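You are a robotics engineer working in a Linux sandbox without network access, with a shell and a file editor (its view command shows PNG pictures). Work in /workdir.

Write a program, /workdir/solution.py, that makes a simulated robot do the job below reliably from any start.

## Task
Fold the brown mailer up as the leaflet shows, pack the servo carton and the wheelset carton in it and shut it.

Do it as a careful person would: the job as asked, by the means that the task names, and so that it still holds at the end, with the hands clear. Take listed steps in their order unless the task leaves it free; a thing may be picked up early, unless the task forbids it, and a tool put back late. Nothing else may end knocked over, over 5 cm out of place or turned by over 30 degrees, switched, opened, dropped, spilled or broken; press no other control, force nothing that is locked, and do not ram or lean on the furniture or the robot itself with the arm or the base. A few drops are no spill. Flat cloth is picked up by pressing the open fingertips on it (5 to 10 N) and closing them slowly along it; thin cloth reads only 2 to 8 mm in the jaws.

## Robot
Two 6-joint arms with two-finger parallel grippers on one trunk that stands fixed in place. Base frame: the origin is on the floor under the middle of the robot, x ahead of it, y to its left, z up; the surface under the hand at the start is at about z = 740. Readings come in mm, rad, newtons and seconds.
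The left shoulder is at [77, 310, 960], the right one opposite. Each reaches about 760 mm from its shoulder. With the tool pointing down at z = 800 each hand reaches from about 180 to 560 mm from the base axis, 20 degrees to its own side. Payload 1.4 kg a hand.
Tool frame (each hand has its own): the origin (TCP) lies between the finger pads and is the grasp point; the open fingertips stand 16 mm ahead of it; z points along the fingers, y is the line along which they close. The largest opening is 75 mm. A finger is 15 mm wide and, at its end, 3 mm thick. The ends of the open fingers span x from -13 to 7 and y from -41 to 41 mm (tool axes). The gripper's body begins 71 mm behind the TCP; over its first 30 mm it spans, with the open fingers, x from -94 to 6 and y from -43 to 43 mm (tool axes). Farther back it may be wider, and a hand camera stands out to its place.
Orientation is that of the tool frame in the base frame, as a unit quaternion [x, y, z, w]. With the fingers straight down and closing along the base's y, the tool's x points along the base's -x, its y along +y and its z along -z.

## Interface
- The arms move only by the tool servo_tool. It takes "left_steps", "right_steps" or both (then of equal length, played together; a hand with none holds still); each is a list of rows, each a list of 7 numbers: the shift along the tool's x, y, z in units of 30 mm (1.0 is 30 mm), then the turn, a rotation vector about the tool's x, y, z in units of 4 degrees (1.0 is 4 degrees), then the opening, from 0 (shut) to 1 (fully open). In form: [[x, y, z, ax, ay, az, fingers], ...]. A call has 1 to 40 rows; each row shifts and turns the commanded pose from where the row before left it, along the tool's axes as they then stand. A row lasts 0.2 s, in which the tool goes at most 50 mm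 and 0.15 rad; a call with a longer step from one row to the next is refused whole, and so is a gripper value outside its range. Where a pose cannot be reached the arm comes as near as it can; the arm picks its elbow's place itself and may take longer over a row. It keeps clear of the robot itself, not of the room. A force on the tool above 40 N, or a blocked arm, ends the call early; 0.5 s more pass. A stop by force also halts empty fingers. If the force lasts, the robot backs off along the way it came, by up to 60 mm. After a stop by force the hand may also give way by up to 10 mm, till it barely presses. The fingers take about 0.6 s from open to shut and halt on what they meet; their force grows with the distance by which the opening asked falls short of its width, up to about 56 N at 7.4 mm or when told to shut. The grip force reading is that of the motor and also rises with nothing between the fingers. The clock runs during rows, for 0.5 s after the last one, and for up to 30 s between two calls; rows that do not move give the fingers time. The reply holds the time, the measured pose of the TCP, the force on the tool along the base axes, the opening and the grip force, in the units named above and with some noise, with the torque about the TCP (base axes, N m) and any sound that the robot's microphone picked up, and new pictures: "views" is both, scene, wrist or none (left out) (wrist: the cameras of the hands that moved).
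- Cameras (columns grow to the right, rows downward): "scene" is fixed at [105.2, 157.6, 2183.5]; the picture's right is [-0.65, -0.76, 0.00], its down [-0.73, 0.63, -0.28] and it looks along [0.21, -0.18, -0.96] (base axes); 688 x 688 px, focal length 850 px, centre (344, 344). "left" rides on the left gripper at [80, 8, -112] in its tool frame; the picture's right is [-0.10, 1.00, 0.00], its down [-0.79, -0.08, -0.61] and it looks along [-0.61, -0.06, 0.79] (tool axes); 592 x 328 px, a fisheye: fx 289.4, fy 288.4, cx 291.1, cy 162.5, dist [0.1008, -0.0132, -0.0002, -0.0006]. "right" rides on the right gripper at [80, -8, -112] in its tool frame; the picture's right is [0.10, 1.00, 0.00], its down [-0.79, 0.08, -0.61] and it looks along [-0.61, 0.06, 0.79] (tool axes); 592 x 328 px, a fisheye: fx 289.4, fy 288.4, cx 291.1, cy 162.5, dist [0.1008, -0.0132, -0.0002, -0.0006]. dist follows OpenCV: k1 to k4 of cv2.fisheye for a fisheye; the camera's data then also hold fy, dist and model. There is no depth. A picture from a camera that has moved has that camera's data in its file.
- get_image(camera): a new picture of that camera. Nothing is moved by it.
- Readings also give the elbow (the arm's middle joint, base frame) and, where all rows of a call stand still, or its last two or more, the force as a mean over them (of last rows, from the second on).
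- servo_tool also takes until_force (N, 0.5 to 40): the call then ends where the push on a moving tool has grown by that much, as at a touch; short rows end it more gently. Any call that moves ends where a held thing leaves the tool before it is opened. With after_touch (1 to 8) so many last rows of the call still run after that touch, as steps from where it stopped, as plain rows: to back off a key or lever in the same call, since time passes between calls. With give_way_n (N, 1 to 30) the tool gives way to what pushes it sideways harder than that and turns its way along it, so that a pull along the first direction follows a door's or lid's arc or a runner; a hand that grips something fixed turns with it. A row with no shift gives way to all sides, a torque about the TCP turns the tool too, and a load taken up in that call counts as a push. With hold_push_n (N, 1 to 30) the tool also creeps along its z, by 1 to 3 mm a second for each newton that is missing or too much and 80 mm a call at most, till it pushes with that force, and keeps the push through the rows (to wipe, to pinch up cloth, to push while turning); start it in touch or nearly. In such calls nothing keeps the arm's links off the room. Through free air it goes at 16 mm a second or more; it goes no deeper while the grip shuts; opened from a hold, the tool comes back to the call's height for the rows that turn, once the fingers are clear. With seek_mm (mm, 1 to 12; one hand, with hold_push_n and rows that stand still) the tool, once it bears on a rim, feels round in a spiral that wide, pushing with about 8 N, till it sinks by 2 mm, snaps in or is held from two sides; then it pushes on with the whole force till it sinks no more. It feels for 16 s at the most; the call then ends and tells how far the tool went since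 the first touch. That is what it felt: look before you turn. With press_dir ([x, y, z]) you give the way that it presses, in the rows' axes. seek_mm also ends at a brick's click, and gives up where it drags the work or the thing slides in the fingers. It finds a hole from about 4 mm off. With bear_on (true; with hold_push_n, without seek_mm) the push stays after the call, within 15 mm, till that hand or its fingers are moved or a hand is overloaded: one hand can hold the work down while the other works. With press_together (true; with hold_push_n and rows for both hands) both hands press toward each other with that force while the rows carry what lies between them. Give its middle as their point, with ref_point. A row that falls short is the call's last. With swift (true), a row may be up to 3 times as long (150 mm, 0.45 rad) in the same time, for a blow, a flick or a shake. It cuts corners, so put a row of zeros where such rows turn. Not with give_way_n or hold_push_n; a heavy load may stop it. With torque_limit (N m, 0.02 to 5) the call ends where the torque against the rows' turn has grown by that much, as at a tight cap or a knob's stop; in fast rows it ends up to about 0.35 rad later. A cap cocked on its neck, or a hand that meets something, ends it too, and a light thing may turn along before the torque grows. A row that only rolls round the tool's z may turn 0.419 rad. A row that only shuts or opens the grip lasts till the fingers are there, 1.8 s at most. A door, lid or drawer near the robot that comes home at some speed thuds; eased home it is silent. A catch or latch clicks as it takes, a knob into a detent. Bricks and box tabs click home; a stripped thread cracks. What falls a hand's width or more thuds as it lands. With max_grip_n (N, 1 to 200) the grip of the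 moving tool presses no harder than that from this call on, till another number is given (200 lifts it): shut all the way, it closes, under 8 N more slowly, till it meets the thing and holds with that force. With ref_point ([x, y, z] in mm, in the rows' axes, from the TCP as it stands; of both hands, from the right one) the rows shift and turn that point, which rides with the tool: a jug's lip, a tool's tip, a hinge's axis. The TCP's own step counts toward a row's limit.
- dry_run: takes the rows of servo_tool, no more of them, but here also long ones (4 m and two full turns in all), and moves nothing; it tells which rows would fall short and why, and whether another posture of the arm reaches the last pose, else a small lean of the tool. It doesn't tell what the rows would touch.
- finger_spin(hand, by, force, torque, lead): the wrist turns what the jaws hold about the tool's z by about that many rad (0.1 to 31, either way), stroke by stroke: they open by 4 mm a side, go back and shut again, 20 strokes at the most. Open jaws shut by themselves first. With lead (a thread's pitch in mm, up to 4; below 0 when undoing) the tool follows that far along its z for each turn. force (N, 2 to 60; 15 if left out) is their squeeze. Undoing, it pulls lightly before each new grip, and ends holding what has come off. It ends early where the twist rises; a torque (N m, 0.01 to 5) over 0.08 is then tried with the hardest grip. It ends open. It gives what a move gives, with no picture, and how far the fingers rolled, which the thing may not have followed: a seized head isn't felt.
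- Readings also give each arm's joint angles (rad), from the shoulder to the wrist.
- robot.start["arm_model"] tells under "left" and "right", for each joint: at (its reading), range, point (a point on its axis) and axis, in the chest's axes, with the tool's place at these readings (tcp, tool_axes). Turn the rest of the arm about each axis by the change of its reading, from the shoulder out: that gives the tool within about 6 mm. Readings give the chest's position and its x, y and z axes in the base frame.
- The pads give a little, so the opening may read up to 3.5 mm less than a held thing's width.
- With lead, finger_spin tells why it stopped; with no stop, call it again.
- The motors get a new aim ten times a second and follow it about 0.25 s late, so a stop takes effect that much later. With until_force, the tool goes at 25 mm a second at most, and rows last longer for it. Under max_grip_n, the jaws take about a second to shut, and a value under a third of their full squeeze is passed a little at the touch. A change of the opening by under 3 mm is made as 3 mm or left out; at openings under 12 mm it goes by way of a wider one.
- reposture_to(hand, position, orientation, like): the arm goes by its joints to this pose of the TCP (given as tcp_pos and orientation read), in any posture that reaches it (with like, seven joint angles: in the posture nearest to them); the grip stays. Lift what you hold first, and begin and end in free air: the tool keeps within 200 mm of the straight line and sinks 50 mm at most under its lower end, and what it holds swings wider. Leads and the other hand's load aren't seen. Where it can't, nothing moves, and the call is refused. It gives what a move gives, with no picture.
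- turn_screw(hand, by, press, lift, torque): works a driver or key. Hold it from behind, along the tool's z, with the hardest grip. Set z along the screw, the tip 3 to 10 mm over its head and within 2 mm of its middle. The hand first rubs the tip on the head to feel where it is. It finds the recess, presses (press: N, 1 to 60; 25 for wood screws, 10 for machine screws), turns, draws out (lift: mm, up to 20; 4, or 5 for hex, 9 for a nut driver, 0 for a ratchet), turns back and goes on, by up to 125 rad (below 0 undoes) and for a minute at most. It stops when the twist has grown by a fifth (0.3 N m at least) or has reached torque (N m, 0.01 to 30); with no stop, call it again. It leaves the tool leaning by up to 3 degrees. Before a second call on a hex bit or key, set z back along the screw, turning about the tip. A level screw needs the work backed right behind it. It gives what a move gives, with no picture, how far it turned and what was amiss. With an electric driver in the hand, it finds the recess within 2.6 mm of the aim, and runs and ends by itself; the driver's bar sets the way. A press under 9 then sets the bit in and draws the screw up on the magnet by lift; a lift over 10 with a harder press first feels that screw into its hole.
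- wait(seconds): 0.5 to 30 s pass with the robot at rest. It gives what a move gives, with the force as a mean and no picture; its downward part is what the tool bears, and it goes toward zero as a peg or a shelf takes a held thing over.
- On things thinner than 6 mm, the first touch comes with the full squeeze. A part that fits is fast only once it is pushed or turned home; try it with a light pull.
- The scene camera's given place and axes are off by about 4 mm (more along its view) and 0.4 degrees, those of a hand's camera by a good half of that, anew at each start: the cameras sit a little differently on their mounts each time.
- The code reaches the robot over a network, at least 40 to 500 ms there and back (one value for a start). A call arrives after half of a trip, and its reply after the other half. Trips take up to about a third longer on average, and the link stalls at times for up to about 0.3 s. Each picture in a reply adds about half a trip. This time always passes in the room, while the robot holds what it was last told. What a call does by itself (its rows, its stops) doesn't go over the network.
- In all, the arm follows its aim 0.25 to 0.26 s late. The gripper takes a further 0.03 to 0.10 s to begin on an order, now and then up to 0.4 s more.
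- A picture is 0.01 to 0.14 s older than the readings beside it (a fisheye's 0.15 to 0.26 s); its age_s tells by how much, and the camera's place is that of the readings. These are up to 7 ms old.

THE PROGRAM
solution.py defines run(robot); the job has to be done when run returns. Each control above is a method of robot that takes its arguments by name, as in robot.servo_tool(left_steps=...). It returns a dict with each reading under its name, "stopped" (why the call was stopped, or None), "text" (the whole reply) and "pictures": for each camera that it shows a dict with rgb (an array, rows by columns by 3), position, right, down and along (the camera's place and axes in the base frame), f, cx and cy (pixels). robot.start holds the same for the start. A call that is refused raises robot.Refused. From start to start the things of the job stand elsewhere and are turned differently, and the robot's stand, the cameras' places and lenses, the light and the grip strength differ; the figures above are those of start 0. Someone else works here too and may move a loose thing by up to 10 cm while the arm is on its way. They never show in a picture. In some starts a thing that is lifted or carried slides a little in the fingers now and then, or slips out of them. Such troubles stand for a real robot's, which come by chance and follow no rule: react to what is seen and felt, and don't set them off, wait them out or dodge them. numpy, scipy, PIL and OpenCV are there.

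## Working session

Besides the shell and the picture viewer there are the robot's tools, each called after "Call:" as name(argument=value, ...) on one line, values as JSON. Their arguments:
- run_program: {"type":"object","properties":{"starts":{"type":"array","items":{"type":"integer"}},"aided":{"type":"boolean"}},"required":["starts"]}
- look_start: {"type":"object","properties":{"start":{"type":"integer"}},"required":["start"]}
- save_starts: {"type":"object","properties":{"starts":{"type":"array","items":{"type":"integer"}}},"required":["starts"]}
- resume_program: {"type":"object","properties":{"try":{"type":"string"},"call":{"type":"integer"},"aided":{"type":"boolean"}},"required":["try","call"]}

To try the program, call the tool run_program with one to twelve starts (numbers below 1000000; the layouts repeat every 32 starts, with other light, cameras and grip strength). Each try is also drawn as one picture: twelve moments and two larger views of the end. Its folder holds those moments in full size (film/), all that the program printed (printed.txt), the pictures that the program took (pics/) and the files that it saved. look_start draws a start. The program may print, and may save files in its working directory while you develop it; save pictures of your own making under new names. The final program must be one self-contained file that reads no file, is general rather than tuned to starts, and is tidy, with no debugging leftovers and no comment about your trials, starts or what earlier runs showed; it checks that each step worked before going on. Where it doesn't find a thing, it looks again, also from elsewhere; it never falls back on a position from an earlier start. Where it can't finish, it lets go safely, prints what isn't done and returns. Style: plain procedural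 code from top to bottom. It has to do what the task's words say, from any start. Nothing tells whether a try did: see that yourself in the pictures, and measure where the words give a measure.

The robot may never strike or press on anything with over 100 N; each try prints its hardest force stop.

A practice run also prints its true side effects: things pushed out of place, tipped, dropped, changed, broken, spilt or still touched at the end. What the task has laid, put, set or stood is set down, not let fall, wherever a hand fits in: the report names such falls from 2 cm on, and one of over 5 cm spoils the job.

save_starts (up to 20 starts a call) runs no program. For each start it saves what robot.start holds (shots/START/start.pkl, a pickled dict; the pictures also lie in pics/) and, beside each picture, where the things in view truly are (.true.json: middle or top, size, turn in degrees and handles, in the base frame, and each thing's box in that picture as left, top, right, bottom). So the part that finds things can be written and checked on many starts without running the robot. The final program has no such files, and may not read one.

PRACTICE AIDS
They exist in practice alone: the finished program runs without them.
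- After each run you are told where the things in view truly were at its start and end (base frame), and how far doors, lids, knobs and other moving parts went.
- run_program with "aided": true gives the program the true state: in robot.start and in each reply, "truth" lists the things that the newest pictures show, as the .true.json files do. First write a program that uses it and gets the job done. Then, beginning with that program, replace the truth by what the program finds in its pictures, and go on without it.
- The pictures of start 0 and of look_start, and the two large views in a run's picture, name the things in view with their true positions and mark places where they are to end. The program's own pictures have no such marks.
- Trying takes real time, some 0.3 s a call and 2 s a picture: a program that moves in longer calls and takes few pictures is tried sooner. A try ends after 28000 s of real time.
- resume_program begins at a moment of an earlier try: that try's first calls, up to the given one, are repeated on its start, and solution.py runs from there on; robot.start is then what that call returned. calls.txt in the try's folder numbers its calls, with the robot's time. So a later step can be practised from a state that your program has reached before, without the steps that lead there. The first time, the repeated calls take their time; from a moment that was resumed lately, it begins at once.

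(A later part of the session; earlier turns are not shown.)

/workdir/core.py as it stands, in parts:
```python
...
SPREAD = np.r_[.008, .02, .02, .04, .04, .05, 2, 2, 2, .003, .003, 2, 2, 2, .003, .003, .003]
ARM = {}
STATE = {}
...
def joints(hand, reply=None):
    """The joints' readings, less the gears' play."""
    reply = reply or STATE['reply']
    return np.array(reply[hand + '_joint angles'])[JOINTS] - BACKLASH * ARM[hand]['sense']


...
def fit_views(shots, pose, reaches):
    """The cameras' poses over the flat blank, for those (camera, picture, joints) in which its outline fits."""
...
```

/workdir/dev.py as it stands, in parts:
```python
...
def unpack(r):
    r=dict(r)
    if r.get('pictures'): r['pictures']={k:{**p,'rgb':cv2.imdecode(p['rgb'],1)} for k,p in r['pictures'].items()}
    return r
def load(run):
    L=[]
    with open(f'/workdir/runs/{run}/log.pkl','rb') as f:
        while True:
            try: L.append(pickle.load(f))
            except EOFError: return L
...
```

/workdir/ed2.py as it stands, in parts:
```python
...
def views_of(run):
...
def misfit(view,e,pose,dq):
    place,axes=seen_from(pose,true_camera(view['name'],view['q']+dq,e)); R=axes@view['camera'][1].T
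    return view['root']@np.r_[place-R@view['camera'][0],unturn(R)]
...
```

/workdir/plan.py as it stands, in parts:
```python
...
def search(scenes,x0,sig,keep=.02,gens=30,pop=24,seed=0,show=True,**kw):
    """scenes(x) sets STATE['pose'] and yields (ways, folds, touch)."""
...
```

```bash
cd /workdir && cat > ed6.py <<'E'
from ed2 import *
np.set_printoptions(precision=2)
L=dev.load('062_start13'); core.say=lambda *a:0
V0,pose,E=views_of('057_start13'); shots=[]; ARM['right']['errors']=E['right']
for name,kw,rep in L[1:]:
    rep=dev.unpack(rep)
    if name=='servo_tool': STATE['reply']=rep
    for k,p in rep.get('pictures',{}).items():
        if k!='scene': shots.append((k,p,joints(k)))
V=fit_views(shots,pose,(40, 30, 25, 15, 8, 4, 3, 3))+[v for v in V0 if v['name']=='right']
for v in V: v['picture']=None
pickle.dump(V,open('/tmp/V13.pkl','wb'))
for js in ([],[0],[4],[0,4],[0,4,5]):
    def f(x):
        dq=np.zeros((len(V),6)); dq[:,js]=x[17:].reshape(len(V),len(js))*.02
        return np.r_[x,np.concatenate([misfit(v,x[:17]*SPREAD,pose,d) for v,d in zip(V,dq)])]
    s=least_squares(f,np.r_[E['right']/SPREAD,np.zeros(len(V)*len(js))],max_nfev=6)
    print(js,round(2*s.cost),np.degrees(s.x[:6]*SPREAD[:6]),s.x[6:17])
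    if js in ([0],[0,4,5]):
        for v,d,r in zip(V,s.x[17:].reshape(len(V),-1),s.fun[len(s.x):].reshape(-1,6)): print('  ',np.degrees(v['q']).round(),np.degrees(d*.02),round(np.linalg.norm(r)))
E
python3 ed6.py
```

```text
[] 6163 [ 0.78  2.39 -1.88  6.68  1.25  3.39] [ 6.92 -1.94 -4.08  7.04 -5.29  1.12  0.25 -0.02 -4.4  -0.23  0.01]
[0] 796 [-0.12  1.91 -2.79  7.03  0.55  2.49] [ 3.88 -0.83 -6.46  1.67 -1.83  1.36  0.4  -2.56 -1.6  -1.55 -0.04]
   [33. 62. 32. 81. 90.  1.] [2.07] 8
   [33. 58. 41. 81. 90.  1.] [1.26] 6
   [33. 48. 61. 72. 90.  1.] [-0.33] 5
   [33. 37. 79. 65. 90.  1.] [-0.25] 3
   [33. 28. 93. 59. 90.  1.] [-0.35] 3
   [33. 35. 87. 74. 90.  1.] [-0.41] 5
   [33. 41. 85. 83. 90.  0.] [-0.49] 4
   [27. 36. 80. 64. 91. 55.] [-0.36] 3
   [ 37.  37.  78.  64.  91. -55.] [-0.72] 3
   [32. 26. 97. 32. 91.  0.] [-0.46] 3
   [ 32.   9. 119.  27.  91.   1.] [-0.37] 4
   [48. 61. 34. 81. 91.  0.] [1.04] 6
   [48. 58. 42. 81. 90.  1.] [0.32] 2
   [49. 47. 61. 72. 90.  1.] [-0.5] 5
   [49. 37. 79. 64. 90.  1.] [-0.4] 3
   [49. 28. 93. 59. 90.  1.] [-0.43] 3
   [49. 34. 88. 73. 90.  1.] [-0.5] 3
   [49. 41. 85. 83. 90.  0.] [-0.54] 4
   [43. 37. 80. 64. 91. 55.] [-0.52] 3
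   [ 53.  37.  78.  64.  91. -55.] [-0.88] 5
   [48. 26. 97. 32. 91.  0.] [-0.6] 5
   [ 48.  10. 119.  27.  91.   1.] [-0.48] 5
   [32. 62. 32. 81. 90. -8.] [2.23] 8
   [ 40.  19. 118.  19.  91. -90.] [-0.73] 6
   [17. 72. 32. 81. 57. -4.] [2.81] 10
   [ 15.  21. 119.  12.  78.  78.] [-0.04] 5
   [ 48.  45.  78.  49. 124. -25.] [-1.14] 7
[4] 3556 [ 1.22  1.21 -1.93  6.42  1.06  3.77] [ 6.99 -3.51 -4.59  1.97  0.69  1.22 -0.18 -1.32 -3.11  0.56  0.1 ]
[0, 4] 666 [-0.03  1.42 -2.85  7.16  0.55  2.59] [ 3.87 -1.34 -6.5  -0.11  0.66  1.2   0.43 -2.48 -1.39 -2.22 -0.04]
[0, 4, 5] 549 [-0.25  1.48 -2.78  7.06  0.41  2.36] [ 3.6  -0.91 -6.4  -0.29  0.09  1.39  0.82 -2.57 -0.78 -2.37 -0.12]
   [33. 62. 32. 81. 90.  1.] [ 2.12 -0.18  0.67] 5
   [33. 58. 41. 81. 90.  1.] [ 1.31 -0.17  0.49] 4
   [33. 48. 61. 72. 90.  1.] [-0.38 -0.13  0.01] 5
   [33. 37. 79. 65. 90.  1.] [-0.36 -0.15 -0.12] 3
   [33. 28. 93. 59. 90.  1.] [-0.43 -0.1  -0.04] 3
   [33. 35. 87. 74. 90.  1.] [-0.46 -0.09  0.01] 5
   [33. 41. 85. 83. 90.  0.] [-0.68 -0.14 -0.21] 3
   [27. 36. 80. 64. 91. 55.] [-0.51 -0.34 -0.17] 3
   [ 37.  37.  78.  64.  91. -55.] [-0.53  0.38  0.16] 3
   [32. 26. 97. 32. 91.  0.] [-0.25  0.26  0.1 ] 2
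   [ 32.   9. 119.  27.  91.   1.] [-0.54 -0.15 -0.38] 3
   [48. 61. 34. 81. 91.  0.] [1.24 0.22 0.72] 4
   [48. 58. 42. 81. 90.  1.] [ 0.21 -0.12 -0.06] 2
   [49. 47. 61. 72. 90.  1.] [-0.7  -0.04 -0.52] 3
   [49. 37. 79. 64. 90.  1.] [-0.63 -0.04 -0.48] 1
   [49. 28. 93. 59. 90.  1.] [-0.75 -0.11 -0.51] 2
   [49. 34. 88. 73. 90.  1.] [-0.65  0.15 -0.27] 3
   [49. 41. 85. 83. 90.  0.] [-0.53  0.19  0.13] 4
   [43. 37. 80. 64. 91. 55.] [-0.66 -0.07 -0.4 ] 2
   [ 53.  37.  78.  64.  91. -55.] [-0.97  0.27 -0.55] 3
   [48. 26. 97. 32. 91.  0.] [-0.64  0.02 -0.29] 4
   [ 48.  10. 119.  27.  91.   1.] [-0.99 -0.49 -0.71] 4
   [32. 62. 32. 81. 90. -8.] [ 2.25 -0.2   0.6 ] 6
   [ 40.  19. 118.  19.  91. -90.] [-0.43  0.49  0.31] 4
   [17. 72. 32. 81. 57. -4.] [3.22 0.22 1.17] 9
   [ 15.  21. 119.  12.  78.  78.] [-0.1  -0.41 -0.09] 3
   [ 48.  45.  78.  49. 124. -25.] [-0.7   0.83  0.79] 6
```

```bash
cd /workdir && python3 - <<'E'
import dev,numpy as np,re
L=dev.load('057_start19'); seen={}
for l in open('runs/057_start19/notes.txt'):
    w=l.split()
    if len(w)>3 and w[0].isdigit() and w[1].isdigit():
        m=re.search(r' ([lr]) \[',l)
        if m:
            h={'l':'left','r':'right'}[m[1]]; rep=L[int(w[0])][2]
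            if h+'_joint angles' in rep:
                q=np.degrees(rep[h+'_joint angles'])[[0,1,3,4,5,6]].round().astype(int)
                k=(w[2],h)
                if k not in seen or np.abs(seen[k]-q).max()>20: print(w[0],w[2],w[3] if w[3] not in 'lr' else '',h[0],q)
                seen[k]=q
E
```

```text
25 put 43.3 l [-14  41  99  38  91 -12]
38 put 37.2 r [-14  42  98  40  92 -15]
57 hold  l [25 55 80 32 67 13]
61 edge  r [ 18  37 110  25  82  37]
62 peel 28 r [27 41 84 59 96 43]
63 peel 43 r [ 31  52  58  81 101  49]
66 before  r [ -3  38 142 -31  46  37]
67 under  r [  3  39 141 -36  50  44]
73 push polar r [ 24  33 116   5  76  54]
80 hold  r [ 13  65  58  41  56 -65]
87 before  l [-13  56  89  27  38  -2]
88 under  l [ -7  51 100  14  39   7]
89 push polar l [40 43 88 19 61 37]
101 pinched 2.7 r [27 35 99 40 86 43]
116 pinched 2.7 l [ 51  30 115  -2  88 -17]
135 flap polar r [ 14  44 121 -16  41  38]
149 flap polar r [ 14  48 123 -42  57  68]
152 nudged  r [  4  33 108   9  39  28]
168 pinched 2.7 r [ 34  22 125   6  68 -54]
182 flap polar l [ 15  45 120 -16  40  39]
195 flap polar l [ 15  48 123 -44  55  71]
198 nudged  l [  5  34 107   8  38  31]
207 edge  l [ 9 46 94 37 79 11]
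208 peel 16 l [13 41 91 43 83 13]
216 up polar l [ 10  34 108  13  39  25]
218 roll [ l [ 13  34 116  -4  43  33]
220 roll [-4.1 l [ 31  26 122  -6  89  35]
223 squeezed 35: l [ 36  36 115  -6 110  29]
225 slid  l [ 38  34 126 -28 115  27]
226 palm 8 l [ 38  34 126 -28 115  26]
245 ear pinched r [ 34  30 117  -1 115  29]
249 righted  r [ 38  30 128 -21 123  27]
345 pinched 2.9 l [ 31  34 105  23  61 -57]
362 flap polar r [ 14  45 120 -15  42  38]
375 flap polar r [ 14  47 124 -42  56  68]
380 eased  r [ 30  21 113  -5 102  33]
386 edge  r [ 8 47 92 41 79  7]
387 peel 16 r [12 44 88 46 83  9]
394 before  r [-10  54  94  34  38 -11]
395 under  r [ -5  52 100  24  38  -2]
396 up polar r [ 11  34 107  15  41  22]
398 roll [ r [ 13  35 114   0  44  29]
400 roll [-0.4 r [ 31  27 120  -4  90  32]
403 squeezed 35: r [ 36  37 113  -3 111  25]
405 slid  r [ 37  36 124 -25 115  24]
406 palm 8 r [ 37  36 124 -25 115  23]
430 put 42.9 l [ 41  39 105   9 113  42]
450 put 36.9 r [ 43  41 100  13 113  35]
491 eased  l [ 31  19 115  -8 102  37]
516 clamped 2.1 r [ 12  38  98  17  27 -59]
530 flap polar l [ 35  36  75  49  65 -42]
595 pinned  l [ 14  34 111  13  53  25]
599 lid 15 r [ 37  31  86  33  74 -53]
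607 astride  r [ 37  39  63  63  72 -51]
608 fork 25 r [ 34  54  45  77  63 -52]
609 fork 34 r [ 39  37  77  52  72 -49]
616 down 71 r [ 45  27 103  25  81 -46]
620 pressed  r [ 39  42  83  48  67 -48]
621 shut  r [ 40  35  77  61  65 -47]
```

```bash
cd /workdir && wc -l core.py sight.py steps.py && cat core.py
```

```text
  478 core.py
  171 sight.py
  979 steps.py
 1628 total
import re

import cv2
import numpy as np
from scipy.ndimage import map_coordinates
from scipy.spatial.transform import Rotation
from dev import say

# ---------------------------------------------------------------- geometry

TABLE = 740.0
SIDE = {'left': 1, 'right': -1}
OTHER = {'left': 'right', 'right': 'left'}
DOWN = np.diag([-1.0, 1.0, -1.0])
EYE = np.eye(3)


def vec(*values):
    return np.array(values, float)


def turn(v):
    """Rotation matrix of a rotation vector."""
    return cv2.Rodrigues(np.asarray(v, float))[0]


def unturn(R):
    """Rotation vector of a rotation matrix."""
    return Rotation.from_matrix(R).as_rotvec()


def rx(degrees):
    return turn([np.radians(degrees), 0, 0])


def ry(degrees):
    return turn([0, np.radians(degrees), 0])


def rz(degrees):
    return turn([0, 0, np.radians(degrees)])


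def wrap(degrees, period=360):
    return (degrees + period / 2) % period - period / 2


# ---------------------------------------------------------------- arm model

JOINTS = [0, 1, 3, 4, 5, 6]
FRICTION = vec(5.5, 22, 14.5, 11, 11.5, 10) / 1000   # rad that a joint trails its aim
STIFFNESS = vec(80, 80, 80, 10, 10, 10)             # N m / rad
BACKLASH = vec(2.5, 1, 0, 1, 1, 1.5) / 1000
LEAST_BEND = .56                                    # rad; a straighter elbow could snap through
TIP = vec(0, 0, 16)
# joint zeros (6), shift and tilt of the arm's foot (5), shift and turn of its camera (6)
SPREAD = np.r_[.008, .02, .02, .04, .04, .05, 2, 2, 2, .003, .003, 2, 2, 2, .003, .003, .003]

ARM = {}
STATE = {}


def set_up(robot):
    """Takes over the arms' models and their present posture."""
    STATE.clear()
    STATE.update(robot=robot, reply=robot.start, heard=[], latched=False, folds={}, meant={}, loose={}, scene_fix=np.zeros(6))
    for hand in SIDE:
        model = robot.start['arm_model'][hand]
        chest = vec(0, 0, round(robot.start['chest position'][2]))
        axes = np.array(model['axis'])[JOINTS]
        q = np.array(model['at'])[JOINTS]
        ARM[hand] = arm = dict(
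            at=q, limits=np.array(model['range'])[JOINTS], points=np.array(model['point'])[JOINTS] + chest,
            axes=axes / np.linalg.norm(axes, axis=1)[:, None], tcp=model['tcp'] + chest,
            tool=Rotation.from_matrix(np.transpose(model['tool_axes'])).as_matrix(),
            errors=np.zeros(len(SPREAD)), goal=q, aim=q, sense=np.zeros(6), trim=np.zeros(6), grip=1.0,
            push=np.zeros(3), bearing=TIP, lost=False)
        p, R = nominal_pose(hand, q)
        place, axes = camera_of(robot.start['pictures'][hand])
        arm['camera'] = R.T @ (place - p), R.T @ axes


def nominal_pose(hand, q, jacobian=False):
    """Pose of the TCP as the robot reckons it from its joints."""
    arm = ARM[hand]
    R, p, axes, points = EYE, np.zeros(3), [], []
    for axis, point, angle in zip(arm['axes'], arm['points'], q - arm['at']):
        axes.append(R @ axis)
        points.append(R @ point + p)
        R = R @ turn(axis * angle)
        p = points[-1] - R @ point
    tcp = R @ arm['tcp'] + p
    if jacobian:
        return tcp, R @ arm['tool'], np.array(axes), np.array(points)
    return tcp, R @ arm['tool']


def true_pose(hand, q, errors=None):
    """Place of the fingertips' middle and the tool's axes, with the arm's measured errors."""
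    e = ARM[hand]['errors'] if errors is None else errors
    p, R = nominal_pose(hand, q + e[:6])
    foot, tilt = ARM[hand]['points'][0], turn([e[9], e[10], 0])
    return foot + e[6:9] + tilt @ (p + R @ TIP - foot), tilt @ R


def true_camera(hand, q, errors=None):
    e = ARM[hand]['errors'] if errors is None else errors
    p, R = true_pose(hand, q, e)
    place, axes = ARM[hand]['camera']
    return p + R @ (place - TIP + e[11:14]), R @ turn(e[14:17]) @ axes


def solve_joints(hand, p, R, q=None, rounds=60):
    """Joints that bring the fingertips to a pose, and how far they miss it; the place counts most."""
    arm = ARM[hand]
    if q is None:
        foot = arm['points'][0]
        q = vec(arm['axes'][0, 2] * np.arctan2(p[1] - foot[1], p[0] - foot[0]), .6, 1.5, .6, np.pi / 2, 0)
    low, high = arm['limits'][:, 0] + .04, arm['limits'][:, 1] - .04
    low[2] = LEAST_BEND
    weight = vec(1, 1, 1, 60, 60, 60)
    for _ in range(rounds):
        now, axes_now = true_pose(hand, q)
        miss = np.r_[p - now, unturn(R @ axes_now.T)] * weight
        if np.linalg.norm(miss) < .03:
            break
        _, _, axes, points = nominal_pose(hand, q + arm['errors'][:6], True)
        J = np.vstack([np.cross(axes, now - points).T, axes.T]) * weight[:, None]
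        step = np.linalg.solve(J.T @ J + 9 * np.eye(6), J.T @ miss)
        J = J * ~((q <= low) & (step < 0) | (q >= high) & (step > 0))
        step = np.linalg.solve(J.T @ J + 9 * np.eye(6), J.T @ miss)
        if np.abs(step).max() < 1e-4:
            break
        q = np.clip(q + step * min(1, .4 / np.abs(step).max()), low, high)
    return q, np.linalg.norm(miss)


def joints(hand, reply=None):
    """The joints' readings, less the gears' play."""
    reply = reply or STATE['reply']
    return np.array(reply[hand + '_joint angles'])[JOINTS] - BACKLASH * ARM[hand]['sense']


def tip(hand):
    return true_pose(hand, joints(hand))[0]


def goal(hand):
    return true_pose(hand, ARM[hand]['goal'])


# ---------------------------------------------------------------- motion

def trace(hand, waypoints, speed=120):
    """Goals, one a row, along straight lines through (place, axes[, opening[, push]]) waypoints."""
    arm, path = ARM[hand], []
    q, grip0, push0 = arm['goal'], arm['grip'], arm['push']
    p0, R0 = goal(hand)
    for p1, R1, *more in waypoints:
        grip1 = more[0] if more else grip0
        push1 = np.array(more[1], float) if more[1:] else np.zeros(3)
        w = unturn(R1 @ R0.T)
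        way = max(np.linalg.norm(p1 - p0), 5 * np.linalg.norm(push1 - push0), 15 * abs(grip1 - grip0))
        n = int(np.ceil(max(way * 5 / speed, np.linalg.norm(w) / min(.11, speed / 700), 1)))
        for k in np.arange(1, n + 1) / n:
            q, miss = solve_joints(hand, p0 + (p1 - p0) * k, turn(w * k) @ R0, q)
            STATE['miss'] = max(STATE.get('miss', 0), miss)
            path.append((q, grip0 + (grip1 - grip0) * k, push0 + (push1 - push0) * k))
        p0, R0, grip0, push0 = p1, R1, grip1, push1
    return path


def swing(hand, p, R, grip=None):
    """Goals, one a row, straight through joint space to a pose."""
    q0, (q1, miss) = ARM[hand]['goal'], solve_joints(hand, p, R)
    STATE['miss'] = max(STATE.get('miss', 0), miss)
    n = int(np.abs((q1 - q0) / vec(.07, .07, .08, .11, .11, .13)).max()) + 1
    return [(q0 + (q1 - q0) * k / n, ARM[hand]['grip'] if grip is None else grip, np.zeros(3)) for k in range(1, n + 1)]


def stay(hand):
    return [(ARM[hand]['goal'], ARM[hand]['grip'], ARM[hand]['push'])]


def rows_for(hand, path):
    """Turns goals into rows, leading each joint by what its friction and the push make it trail."""
    arm, rows = ARM[hand], []
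    for q, grip, push in path:
        arm['sense'] = np.clip(arm['sense'] + (q - arm['goal']) / .002, -1, 1)
        arm['trim'] = arm['trim'] * np.exp(-np.abs(q - arm['goal']) / .1)
        p, R, axes, points = nominal_pose(hand, q, True)
        bend = np.cross(axes, p + R @ arm['bearing'] - points) @ push / 1000 / STIFFNESS
        aim = q + arm['sense'] * (FRICTION * .9 + BACKLASH) + arm['trim'] + bend
        aim = np.clip(aim, arm['limits'][:, 0] + .005, arm['limits'][:, 1] - .005)
        for n in range(1, 30):
            poses = [nominal_pose(hand, arm['aim'] + (aim - arm['aim']) * k / n) for k in range(n + 1)]
            steps = [np.r_[a[1].T @ (b[0] - a[0]) / 30, np.degrees(unturn(a[1].T @ b[1])) / 4, np.clip(grip, 0, 1)]
                     for a, b in zip(poses, poses[1:])]
            if all(np.linalg.norm(s[:3]) < 1.62 and np.linalg.norm(s[3:6]) < 2.1 for s in steps):
                break
        rows.append([s.tolist() for s in steps])
        arm.update(goal=q, aim=aim, grip=grip, push=push)
    return rows


def play(paths, rest=1, **options):
    """Runs the hands' paths together."""
    count = max(len(path) for path in paths.values())
    groups = {hand: rows_for(hand, path + (count - len(path)) * path[-1:]) for hand, path in paths.items()}
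    rows, goals = {hand: [] for hand in paths}, []
    for k in range(count):
        longest = max(len(group[k]) for group in groups.values())
        goals += [k] * longest
        for hand, group in groups.items():
            rows[hand] += group[k] + [[0.0] * 6 + group[k][0][6:]] * (longest - len(group[k]))
    for hand in rows:
        rows[hand] += [[0.0] * 6 + rows[hand][-1][6:]] * rest
    for k in range(0, len(rows[hand]), 40):
        steps = {hand + '_steps': r[k:k + 40] for hand, r in rows.items()}
        reply = STATE['reply'] = STATE['robot'].servo_tool(**steps, **options)
        STATE['heard'] += re.findall('heard: (.*)', reply['text'])
        for hand in re.findall('(left|right) hand out of reach', reply['text']):
            ARM[hand]['lost'] = True
        if reply['stopped']:
            take_over(paths)
            row = re.search(r'row (\d+).*left the tool', reply['stopped'])
            if row:
                done = goals[min(k + int(row[1]), len(goals) - 1)]
                return play({hand: path[done:] or path[-1:] for hand, path in paths.items()}, rest, **options)
            break
    return reply


def take_over(moving):
    """After a stop both arms aim where they stand; a hand that was pinning something takes its push up again."""
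    for hand, arm in ARM.items():
        arm.update(aim=np.array(STATE['reply'][hand + '_joint angles'])[JOINTS], lost=False)
        if hand in moving:
            arm.update(goal=arm['aim'], trim=np.zeros(6), push=np.zeros(3))
    for hand, arm in ARM.items():
        if arm['push'].any():
            play({hand: stay(hand)})


def move(hand, *waypoints, speed=120, **options):
    return play({hand: trace(hand, waypoints, speed)}, **options)


def regain(hand):
    """Sends an arm that has strayed from its aim there by its joints, in free air."""
    arm = ARM[hand]
    if arm['lost'] or np.linalg.norm(tip(hand) - goal(hand)[0]) > 30:
        say('regain', hand, arm['lost'], tip(hand) - goal(hand)[0])
        p, R = nominal_pose(hand, arm['aim'])
        try:
            STATE['reply'] = STATE['robot'].reposture_to(hand=hand, position=p.tolist(), like=np.insert(arm['aim'], 2, 0).tolist(),
                                                         orientation=Rotation.from_matrix(R).as_quat().tolist())
            arm['lost'] = False
        except STATE['robot'].Refused:
            settle(hand)
        say('regained', tip(hand) - goal(hand)[0])


def settle(*hands, within=1.0, tries=3):
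    """Corrects what the joints still miss of their goals, in free air."""
    for _ in range(tries):
        off = [hand for hand in hands if np.linalg.norm(tip(hand) - goal(hand)[0]) > within]
        if not off:
            return
        for hand in off:
            arm = ARM[hand]
            miss = arm['goal'] - joints(hand)
            moving = np.abs(miss) > vec(1.1, 1.1, 1.5, 2.5, 2.5, 6) / 1000
            onward = np.sign(miss) * arm['sense'] > .5
            arm['trim'] = np.clip(arm['trim'] + miss * moving * np.where(onward, 1, .7), -.03, .03)
            arm['sense'] = np.where(moving, np.sign(miss), arm['sense'])
        play({hand: stay(hand) for hand in off})


# ---------------------------------------------------------------- cameras

def camera_of(picture):
    axes = np.transpose([picture['right'], picture['down'], picture['along']])
    return np.array(picture['position'], float), Rotation.from_matrix(axes).as_matrix()


def project(picture, camera, points):
    X = (points - camera[0]) @ camera[1]
    if 'dist' not in picture:
        return vec(picture['cx'], picture['cy']) + picture['f'] * X[..., :2] / X[..., 2:]
    r = np.hypot(X[..., :1], X[..., 1:2]) + 1e-9
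    t = np.minimum(np.arctan2(r, X[..., 2:]), 1.6)
    bent = t * np.polyval(np.r_[picture['dist'][::-1], 1], t * t)
    return vec(picture['cx'], picture['cy']) + vec(picture['f'], picture['fy']) * X[..., :2] * bent / r


def colours(picture):
    """Redness, blueness and brightness, as logarithms."""
    f = picture['rgb'].astype('f4') + 3
    layers = np.log(f[..., 0] / f[..., 1]), np.log(f[..., 2] / f[..., 1]), np.log(f.mean(-1))
    return [cv2.GaussianBlur(layer, (0, 0), .7) for layer in layers]


def arc(x, y, radius, start, end, count):
    return [(x + radius * np.cos(a), y + radius * np.sin(a)) for a in np.radians(np.linspace(start, end, count))]


def mirrored(half):
    """Outline (along, across) from its right half, given as (across, along)."""
    return np.array([(u, -v) for v, u in half] + [(u, v) for v, u in half[::-1]], float)


# The mailer's frame: x from the middle of its base to the lid, y to the left.
OUTLINE = mirrored(arc(0, -119.2, 11, 90, 0, 5) + [
    (85, -119.2), (85, -117.5), (110, -116), (135.4, -101), (135.4, -60), (132, -56), (153.5, -55.6),
    (153.5, -51.6), (160, -51.6), (223.8, -48.7), (223.8, -38), (226, -36), (226, -21), (223.8, -19),
    (223.8, 19), (226, 21), (226, 36), (223.8, 38), (223.8, 48.7), (160, 51.6), (153.5, 51.6), (153.5, 55.6),
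    (132, 56), (135.4, 60), (135.4, 101), (110, 116), (85, 117.5), (78, 121), (91, 124), (105.7, 133),
    (121, 148.5), (133.6, 166.5), (133.6, 198.3), (77.5, 218.3), (77.5, 224), (72.8, 224)] + arc(52.8, 263.4, 20, 0, 90, 5))


def both_sides(name, parent, hinge, outline):
    """A panel of the left side, from (along, across) corners, and its mirror image."""
    return {f'{hand} {name}': (parent.format(hand), vec(0, s * hinge, 1.5), vec(0, s, 0), np.array(outline[::s]) * [1, s])
            for hand, s in SIDE.items()}


def across(parent, hinge, outline):
    """A panel whose crease runs from left to right, from the (across, along) corners of its right half."""
    return parent, vec(hinge, 0, 1.5), vec(np.sign(hinge), 0, 0), mirrored(outline)


# Each panel: what it hangs on, a point of that crease, the way it points when flat, and its outline.
PANELS = {
    'base': (None, None, None, mirrored([(88, -54), (88, 54)])),
    'front wall': across('base', -54, arc(0, -119.2, 11, 90, 0, 4) + [(85, -119.2), (85, -54)]),
    'back wall': across('base', 54, [(85, 54), (85, 119)]),
    'lid': across('back wall', 119, [(77, 119), (77, 223.5)]),
    'tuck flap': across('lid', 223.5, [(72.8, 223.5)] + arc(52.8, 263.4, 20, 0, 90, 4)),
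    **both_sides('front ear', 'front wall', 85, [(-117.5, 85), (-57, 85), (-60, 135.4), (-101, 135.4), (-116, 110)]),
    **both_sides('back ear', 'back wall', 85, [(57, 85), (117.5, 85), (116, 110), (101, 135.4), (60, 135.4)]),
    **both_sides('outer wall', 'base', 88, [(-55.5, 88), (55.5, 88), (55.5, 153.3), (-55.5, 153.3)]),
    **both_sides('wall top', '{} outer wall', 153.3, [(-51.6, 153.3), (51.6, 153.3), (51.6, 160), (-51.6, 160)]),
    **both_sides('inner wall', '{} wall top', 160, [(-51.6, 160), (51.6, 160), (48.7, 224.4), (-48.7, 224.4)]),
    **both_sides('lid wing', 'lid', 77, [(121, 77), (218.3, 77), (198.3, 133.6), (166.5, 133.6), (148.5, 121), (133, 105.7),
                                         (124, 91)])}


def fold_up(folds):
    """For each panel, the turn and shift that take it from the flat blank to these crease angles."""
    placed = {'base': (EYE, np.zeros(3))}
    for name, (parent, hinge, outward, _) in list(PANELS.items())[1:]:
        R0, t0 = placed[parent]
        R = turn(vec(outward[1], -outward[0], 0) * np.radians(folds.get(name, 0)))
        placed[name] = R0 @ R, R0 @ (hinge - R @ hinge) + t0
    return placed


def edge_samples(polygon, step=4.0, gap=2.5):
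    """Points along a polygon's sides and the outward normals there."""
    points, normals = [], []
    for a, b in zip(polygon, np.roll(polygon, -1, 0)):
        length = np.linalg.norm(b - a)
        if length >= 7:
            t = (b - a) / length
            for s in np.linspace(gap, length - gap, max(int(length / step), 1)):
                points.append([*(a + t * s), 2.5])
                normals.append([t[1], -t[0], 0])
    return np.array(points), np.array(normals)


RIM, RIM_NORMAL = edge_samples(OUTLINE)


def find_edges(layers, uv, normal, reach):
    """Along each normal, the offset in pixels at which card gives way to table, and whether it does."""
    s = np.arange(-reach - 4, reach + 4.01, .5)
    at = uv[:, None] + normal[:, None] * s[None, :, None]
    red, blue, light = (map_coordinates(layer, [at[..., 1], at[..., 0]], order=1, cval=np.nan) for layer in layers)
    brown = red - blue
    drop = cv2.filter2D(np.nan_to_num(brown), -1, np.r_[np.ones(6), 0, -np.ones(6)][None])
    best = drop[:, 8:-8].argmax(1) + 8
    window = np.arange(len(uv))[:, None], best[:, None] + np.arange(-7, 8)
    brown_near, light_near = brown[window], light[window]
    inner, outer = brown_near[:, :3].mean(1), brown_near[:, -3:].mean(1)
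    share = np.clip((brown_near[:, 2:-2] - outer[:, None]) / (inner - outer + 1e-6)[:, None], -.2, 1.2)
    found = (np.isfinite(brown).all(1) & (inner - outer > .18)
             & (np.abs(light_near[:, :3].mean(1) - light_near[:, -3:].mean(1)) < .6))
    return np.where(found, s[best] + (share.sum(1) - 5.5) / 2, 0), found


def shifted(camera, change):
    """A camera pose after a shift and a turn about the frame's origin."""
    R = turn(change[3:])
    return R @ camera[0] + change[:3], R @ camera[1]


def fit_camera(picture, camera, reaches):
    """The camera's pose in the flat blank's frame, its information matrix and the count of fitting points."""
    layers = colours(picture)
    stiff = np.diag([1e-3] * 3 + [50] * 3)
    for reach in reaches:
        uv = project(picture, camera, RIM)
        along = project(picture, camera, RIM + np.cross([0, 0, 1], RIM_NORMAL)) - uv
        normal = along[:, ::-1] * [1, -1] / (np.linalg.norm(along, axis=1)[:, None] + 1e-9)
        normal *= np.sign(((project(picture, camera, RIM + RIM_NORMAL) - uv) * normal).sum(1))[:, None]
        offset, found = find_edges(layers, uv, normal, reach)
        J = np.stack([((project(picture, shifted(camera, d), RIM) - uv) * normal).sum(1) / d.sum()
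                      for d in np.diag([.1] * 3 + [1e-3] * 3)], 1)
        change = np.zeros(6)
        for scale in reach / vec(1, 2, 3, 4, 5, 5):
            weight = found / (1 + ((offset - J @ change) / scale) ** 2) ** 2
            information = J.T @ (J * weight[:, None])
            change = np.linalg.solve(information + stiff, J.T @ (weight * offset))
        camera = shifted(camera, change)
    return camera, information, int((found & (np.abs(offset - J @ change) < 1.5)).sum())


def frame(pose):
    """Origin and axes of a thing that lies on the table at (x, y, degrees)."""
    return vec(pose[0], pose[1], TABLE), rz(pose[2])


def seen_from(pose, camera):
    origin, axes = frame(pose)
    return axes.T @ (camera[0] - origin), axes.T @ camera[1]


def scene_camera(picture, fix=None):
    fix = STATE['scene_fix'] if fix is None else fix
    place, axes = camera_of(picture)
    return place + fix[:3], turn(fix[3:]) @ axes


def fit_views(shots, pose, reaches):
    """The cameras' poses over the flat blank, for those (camera, picture, joints) in which its outline fits."""
    views = []
    for name, picture, q in shots:
        camera = scene_camera(picture) if q is None else true_camera(name, q)
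        camera, information, count = fit_camera(picture, seen_from(pose, camera), (12, 8, 4, 3, 3) if q is None else reaches)
        say('view', name, count)
        if count > 100:
            spread = np.linalg.inv(information + 1e-6 * np.eye(6)) + np.diag([.5] * 3 + [.002] * 3) ** 2
            views.append(dict(name=name, q=q, picture=picture, camera=camera, root=np.linalg.cholesky(np.linalg.inv(spread)).T))
    return views


def calibrate(views, pose):
    """Fits the arms' errors, the scene camera's and the blank's pose to all views; gives the pose."""
    n = len(SPREAD)
    spread = np.r_[SPREAD, SPREAD, 4, 4, 8, .007, .007, .007, 100, 100, 30]
    centre = np.r_[np.zeros(2 * n + 6), pose]
    x = np.r_[ARM['left']['errors'], ARM['right']['errors'], STATE['scene_fix'], pose]
    own = {'left': np.arange(n), 'right': n + np.arange(n), 'scene': 2 * n + np.arange(6)}

    def misfit(view, values):
        errors, pose = values[:-3], values[-3:]
        camera = scene_camera(view['picture'], errors) if view['q'] is None else true_camera(view['name'], view['q'], errors)
        place, axes = seen_from(pose, camera)
        R = axes @ view['camera'][1].T
        return view['root'] @ np.r_[place - R @ view['camera'][0], unturn(R)]

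    for step in range(6):
        H, g = np.eye(len(x)), (centre - x) / spread
        for view in views:
            used = np.r_[own[view['name']], 2 * n + 6 + np.arange(3)]
            r = misfit(view, x[used])
            J = np.stack([(misfit(view, x[used] + d) - r) * 1e3 for d in np.diag(spread[used] / 1e3)], 1)
            view['misfit'] = np.linalg.norm(r)
            weight = 1 / (1 + (view['misfit'] / 5) ** 2) if step > 1 else 1
            H[np.ix_(used, used)] += weight * J.T @ J
            g[used] -= weight * J.T @ r
        x = x + spread * np.linalg.solve(H, g)
    ARM['left']['errors'], ARM['right']['errors'], STATE['scene_fix'] = x[:n], x[n:2 * n], x[2 * n:2 * n + 6]
    return x[-3:]


SLABS = {name: np.array([(*corner, z) for corner in panel[3] for z in (0, 3)]) for name, panel in PANELS.items()}
```

```bash
cd /workdir && cat sight.py
```

```text
from core import *
from scipy.optimize import least_squares

# ---------------------------------------------------------------- finding things

CARTONS = {'servo carton': vec(72, 44, 20), 'wheelset carton': vec(80, 38, 19)}


def snap(*names):
    """New pictures, each with its camera's true pose and its colours less the table's."""
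    return [as_view(name, STATE['robot'].get_image(camera=name)['pictures'][name]) for name in names]


def hidden(picture, camera):
    """The pixels that the arms cover, taken as rods that taper from one radius to another."""
    mask = np.zeros(picture['rgb'].shape[:2], 'u1')
    for hand, s in SIDE.items():
        tcp, R, axes, (_, shoulder, elbow, wrist, motor, flange) = nominal_pose(hand, joints(hand) + ARM[hand]['errors'][:6], True)
        crank = elbow + .2 * (wrist - elbow) + .3 * np.cross(wrist - elbow, axes[2])
        rods = [(shoulder, elbow, 48, 56), (elbow, crank, 56, 52), (crank, wrist, 44, 38), (wrist, flange, 42, 40),
                (motor, 1.4 * motor - .4 * flange, 44, 44), (flange, tcp + R @ vec(-45, 0, -100), 40, 44)]
        parts = [((0, 0, -135), (85, 8 * s, -118), 12, 24)]
        for side in (1, -1):
            jaw = side * (STATE['reply'][hand + '_width'] / 2 + 4)
            parts += [((-75, 22 * side, -90), (-12, 22 * side, -90), 32, 32), ((-38, jaw, -55), (0, jaw, 10), 38, 10)]
        for a, b, first, last in rods + [(tcp + R @ a, tcp + R @ b, *radii) for a, b, *radii in parts]:
            for middle, radius in zip(np.linspace(a, b, 12), np.linspace(first, last, 12)):
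                depth = (middle - camera[0]) @ camera[1][:, 2]
                if depth > 2 * radius:
                    cv2.circle(mask, np.int32(project(picture, camera, middle)).tolist(), int(picture['f'] * radius / depth), 1, -1)
    return mask > 0


def as_view(name, picture):
    camera = scene_camera(picture) if name == 'scene' else true_camera(name, joints(name))
    tones = np.dstack(colours(picture))
    if name == 'scene':
        tones[hidden(picture, camera)] = 9
    X, Y = np.mgrid[340:700:8, -460:460:8]
    uv = project(picture, camera, np.dstack([X, Y, X * 0 + TABLE]).reshape(-1, 3)).astype(int)
    uv = uv[((uv >= 0) & (uv < tones.shape[1::-1])).all(1)]
    samples = tones[uv[:, 1], uv[:, 0]]
    samples = np.vstack([samples[samples[:, 0] < 9], tones[0, :1]])
    samples = samples[samples[:, 2] >= np.median(samples[:, 2]) - .7]
    table = np.median(samples[samples[:, 0] <= np.percentile(samples[:, 0], 50)], 0)
    tones -= table.astype('f4')
    glare = (picture['rgb'][..., 0] > 248) & (tones[..., 1] > -.3)
    tones[glare, 0] = np.maximum(tones[glare, 0], -1.15 * tones[glare, 1])
    return dict(picture=picture, camera=camera, tones=tones)


def top_view(view, step):
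    """A view's tones on the table's plane; rows run along x from 100, columns along y from -700."""
    X, Y = np.mgrid[100:860:step, -700:700:step]
    uv = project(view['picture'], view['camera'], np.dstack([X, Y, X * 0 + TABLE])).astype('f4')
    return cv2.remap(view['tones'], uv[..., 0], uv[..., 1], cv2.INTER_LINEAR, borderValue=(9, 9, 9)).transpose(2, 0, 1)


def on_table(view, points):
    """Where the camera's rays through these points meet the table."""
    eye = view['camera'][0]
    return eye[:2] + (points - eye)[..., :2] * (eye[2] - TABLE) / np.maximum(eye[2] - points[..., 2:], 10)


def find_table_edge(view):
    """The x of the table's near edge."""
    red, blue, light = top_view(view, 2)[:, :150, 150:550]
    table = (np.abs(red) < .07) & (np.abs(blue) < .1) & (np.abs(light + .3) < .55)
    return 100 + 2 * (np.argmax((table[6:] & table[4:-2] & ~table[1:-5] & ~table[:-6]).sum(1)) + 3.0)


def carton_patches(view, name):
    """Outlines, on the table's plane, of the patches that have a carton's colour."""
    red, blue, light = top_view(view, 1.5)
    tint = np.minimum(blue - red, 2.5 * blue) if name == 'servo carton' else np.minimum(-1.25 * blue - 1.5 * red, -blue)
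    mask = tint > np.where(light > .08, .1, .2)
    mask = cv2.morphologyEx(mask.astype('u1'), cv2.MORPH_CLOSE, np.ones((7, 7)))
    mask = cv2.morphologyEx(mask, cv2.MORPH_OPEN, np.ones((3, 3)))
    outlines = [np.float32(c[:, 0, ::-1] * 1.5 + [100, -700]) for c in cv2.findContours(mask, cv2.RETR_EXTERNAL, cv2.CHAIN_APPROX_NONE)[0]]
    return [outline for outline in outlines if 300 < cv2.contourArea(outline) < 12000]


def find_carton(name, views):
    """A carton's pose and its size as it lies, from the view that shows it best, or None."""
    rays = np.transpose(arc(0, 0, 1, 0, 345, 24))
    corners = np.array([(x, y, z) for x in (-.5, .5) for y in (-.5, .5) for z in (0, 1)])
    best = (2.5, None)
    for view in views:
        for outline in carton_patches(view, name):
            box = cv2.boxPoints(cv2.minAreaRect(outline))
            long = max(np.diff(box[:3], axis=0), key=np.linalg.norm)
            for doubt, order in ((0, [0, 1, 2]), (1, [0, 2, 1]), (1.5, [1, 2, 0])):
                size = CARTONS[name][order]

                def misfit(pose):
                    origin, axes = frame(pose)
                    return (on_table(view, origin + corners * size @ axes.T) @ rays).max(0) - (outline @ rays).max(0)

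                for spin in (0, 60, 120):
                    fit = least_squares(misfit, [*box.mean(0), np.degrees(np.arctan2(long[1], long[0])) + spin], max_nfev=12)
                    error = doubt + fit.fun.std() + max(abs(fit.fun.mean() - 1) - 2, 0)
                    if error < best[0]:
                        best = error, (fit.x, size); STATE['mean']=fit.fun.mean()
    STATE['carton_fit'] = best[0]
    return best[1]


def card_map(view, centre):
    """For each square millimetre round a place: 1 where the view shows card, -1 where table, 0 where anything else."""
    X, Y = np.mgrid[-380:380, -380:380] + np.reshape(centre, (2, 1, 1))
    uv = project(view['picture'], view['camera'], np.dstack([X, Y, X * 0 + TABLE])).astype('f4')
    red, blue, light = cv2.remap(view['tones'], uv[..., 0], uv[..., 1], cv2.INTER_LINEAR, borderValue=(9, 9, 9)).transpose(2, 0, 1)
    known = (np.abs(blue + .9 * red) < .085 + .35 * np.clip(red, 0, 1)) & (np.abs(red - .2) < .3) & (light > -1.3)
    known &= X > STATE['edge'] + 3
    return np.float32(np.clip((red - .12) / .08, -1, 1) * known)


def silhouette(view, centre, pose, folds):
    """The mailer's shape on that map."""
    origin, axes = frame(pose)
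    mask = np.zeros((760, 760), 'u1')
    for name, (R, t) in fold_up(folds).items():
        spots = on_table(view, SLABS[name] @ (axes @ R).T + origin + axes @ t) - centre + 380
        cv2.fillConvexPoly(mask, cv2.convexHull(np.int32(spots[:, ::-1] * 16)), 1, shift=4)
    return mask


def search_mailer(view, folds, angles):
    """The mailer's rough pose, wherever it lies."""
    centre = vec(430, -30)
    cards = np.pad(cv2.resize(card_map(view, centre), (152, 152), interpolation=cv2.INTER_AREA), 52)
    best = (-np.inf, None)
    for angle in angles:
        shape = cv2.resize(np.float32(silhouette(view, centre, (*centre, angle), folds)), (152, 152), interpolation=cv2.INTER_AREA)
        pattern = 2 * shape - cv2.dilate(shape, np.ones((7, 7)))
        _, score, _, (column, row) = cv2.minMaxLoc(cv2.matchTemplate(cards, pattern, cv2.TM_CCORR))
        if score > best[0]:
            best = score, vec(*(centre + 5 * vec(row - 52, column - 52)), wrap(angle))
    return best[1]


def fit_mailer(view, pose, folds, loose):
    """The pose and the loose creases' angles that explain a view best, with their cost and the area left unexplained."""
    centre = np.round(pose[:2])
    cards = card_map(view, centre)
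    start = np.r_[pose, [folds.get(name, 0) for name in loose]]
    spread = np.r_[8, 8, 4, list(loose.values())]

    def cost(x):
        mask = silhouette(view, centre, x[:3], {**folds, **dict(zip(loose, x[3:]))})
        return 25 * (((x - start) / spread) ** 2).sum() - cv2.mean(cards, mask)[0] * cv2.countNonZero(mask)

    x, least = start, cost(start)
    for step in np.geomspace(1.6, .04, 9):
        for _ in range(6):
            before = x
            for change in [*np.diag(spread * step), None]:
                change = x - before if change is None else change
                for trial in (x + change, x - change):
                    value = cost(trial)
                    if value < least - 1e-6:
                        x, least = trial, value
                        break
            if x is before:
                break
    folds = {**folds, **dict(zip(loose, x[3:]))}
    mask = silhouette(view, centre, x[:3], folds)
    near = cv2.dilate(mask, np.ones((61, 61)))
    wrong = np.uint8(np.where(mask, cards < -.5, near & (cards > .5)))
    STATE['dbg'] = cards, mask
    return dict(pose=x[:3], folds=folds, cost=least, wrong=cv2.countNonZero(cv2.erode(wrong, np.ones((5, 5)))))
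```

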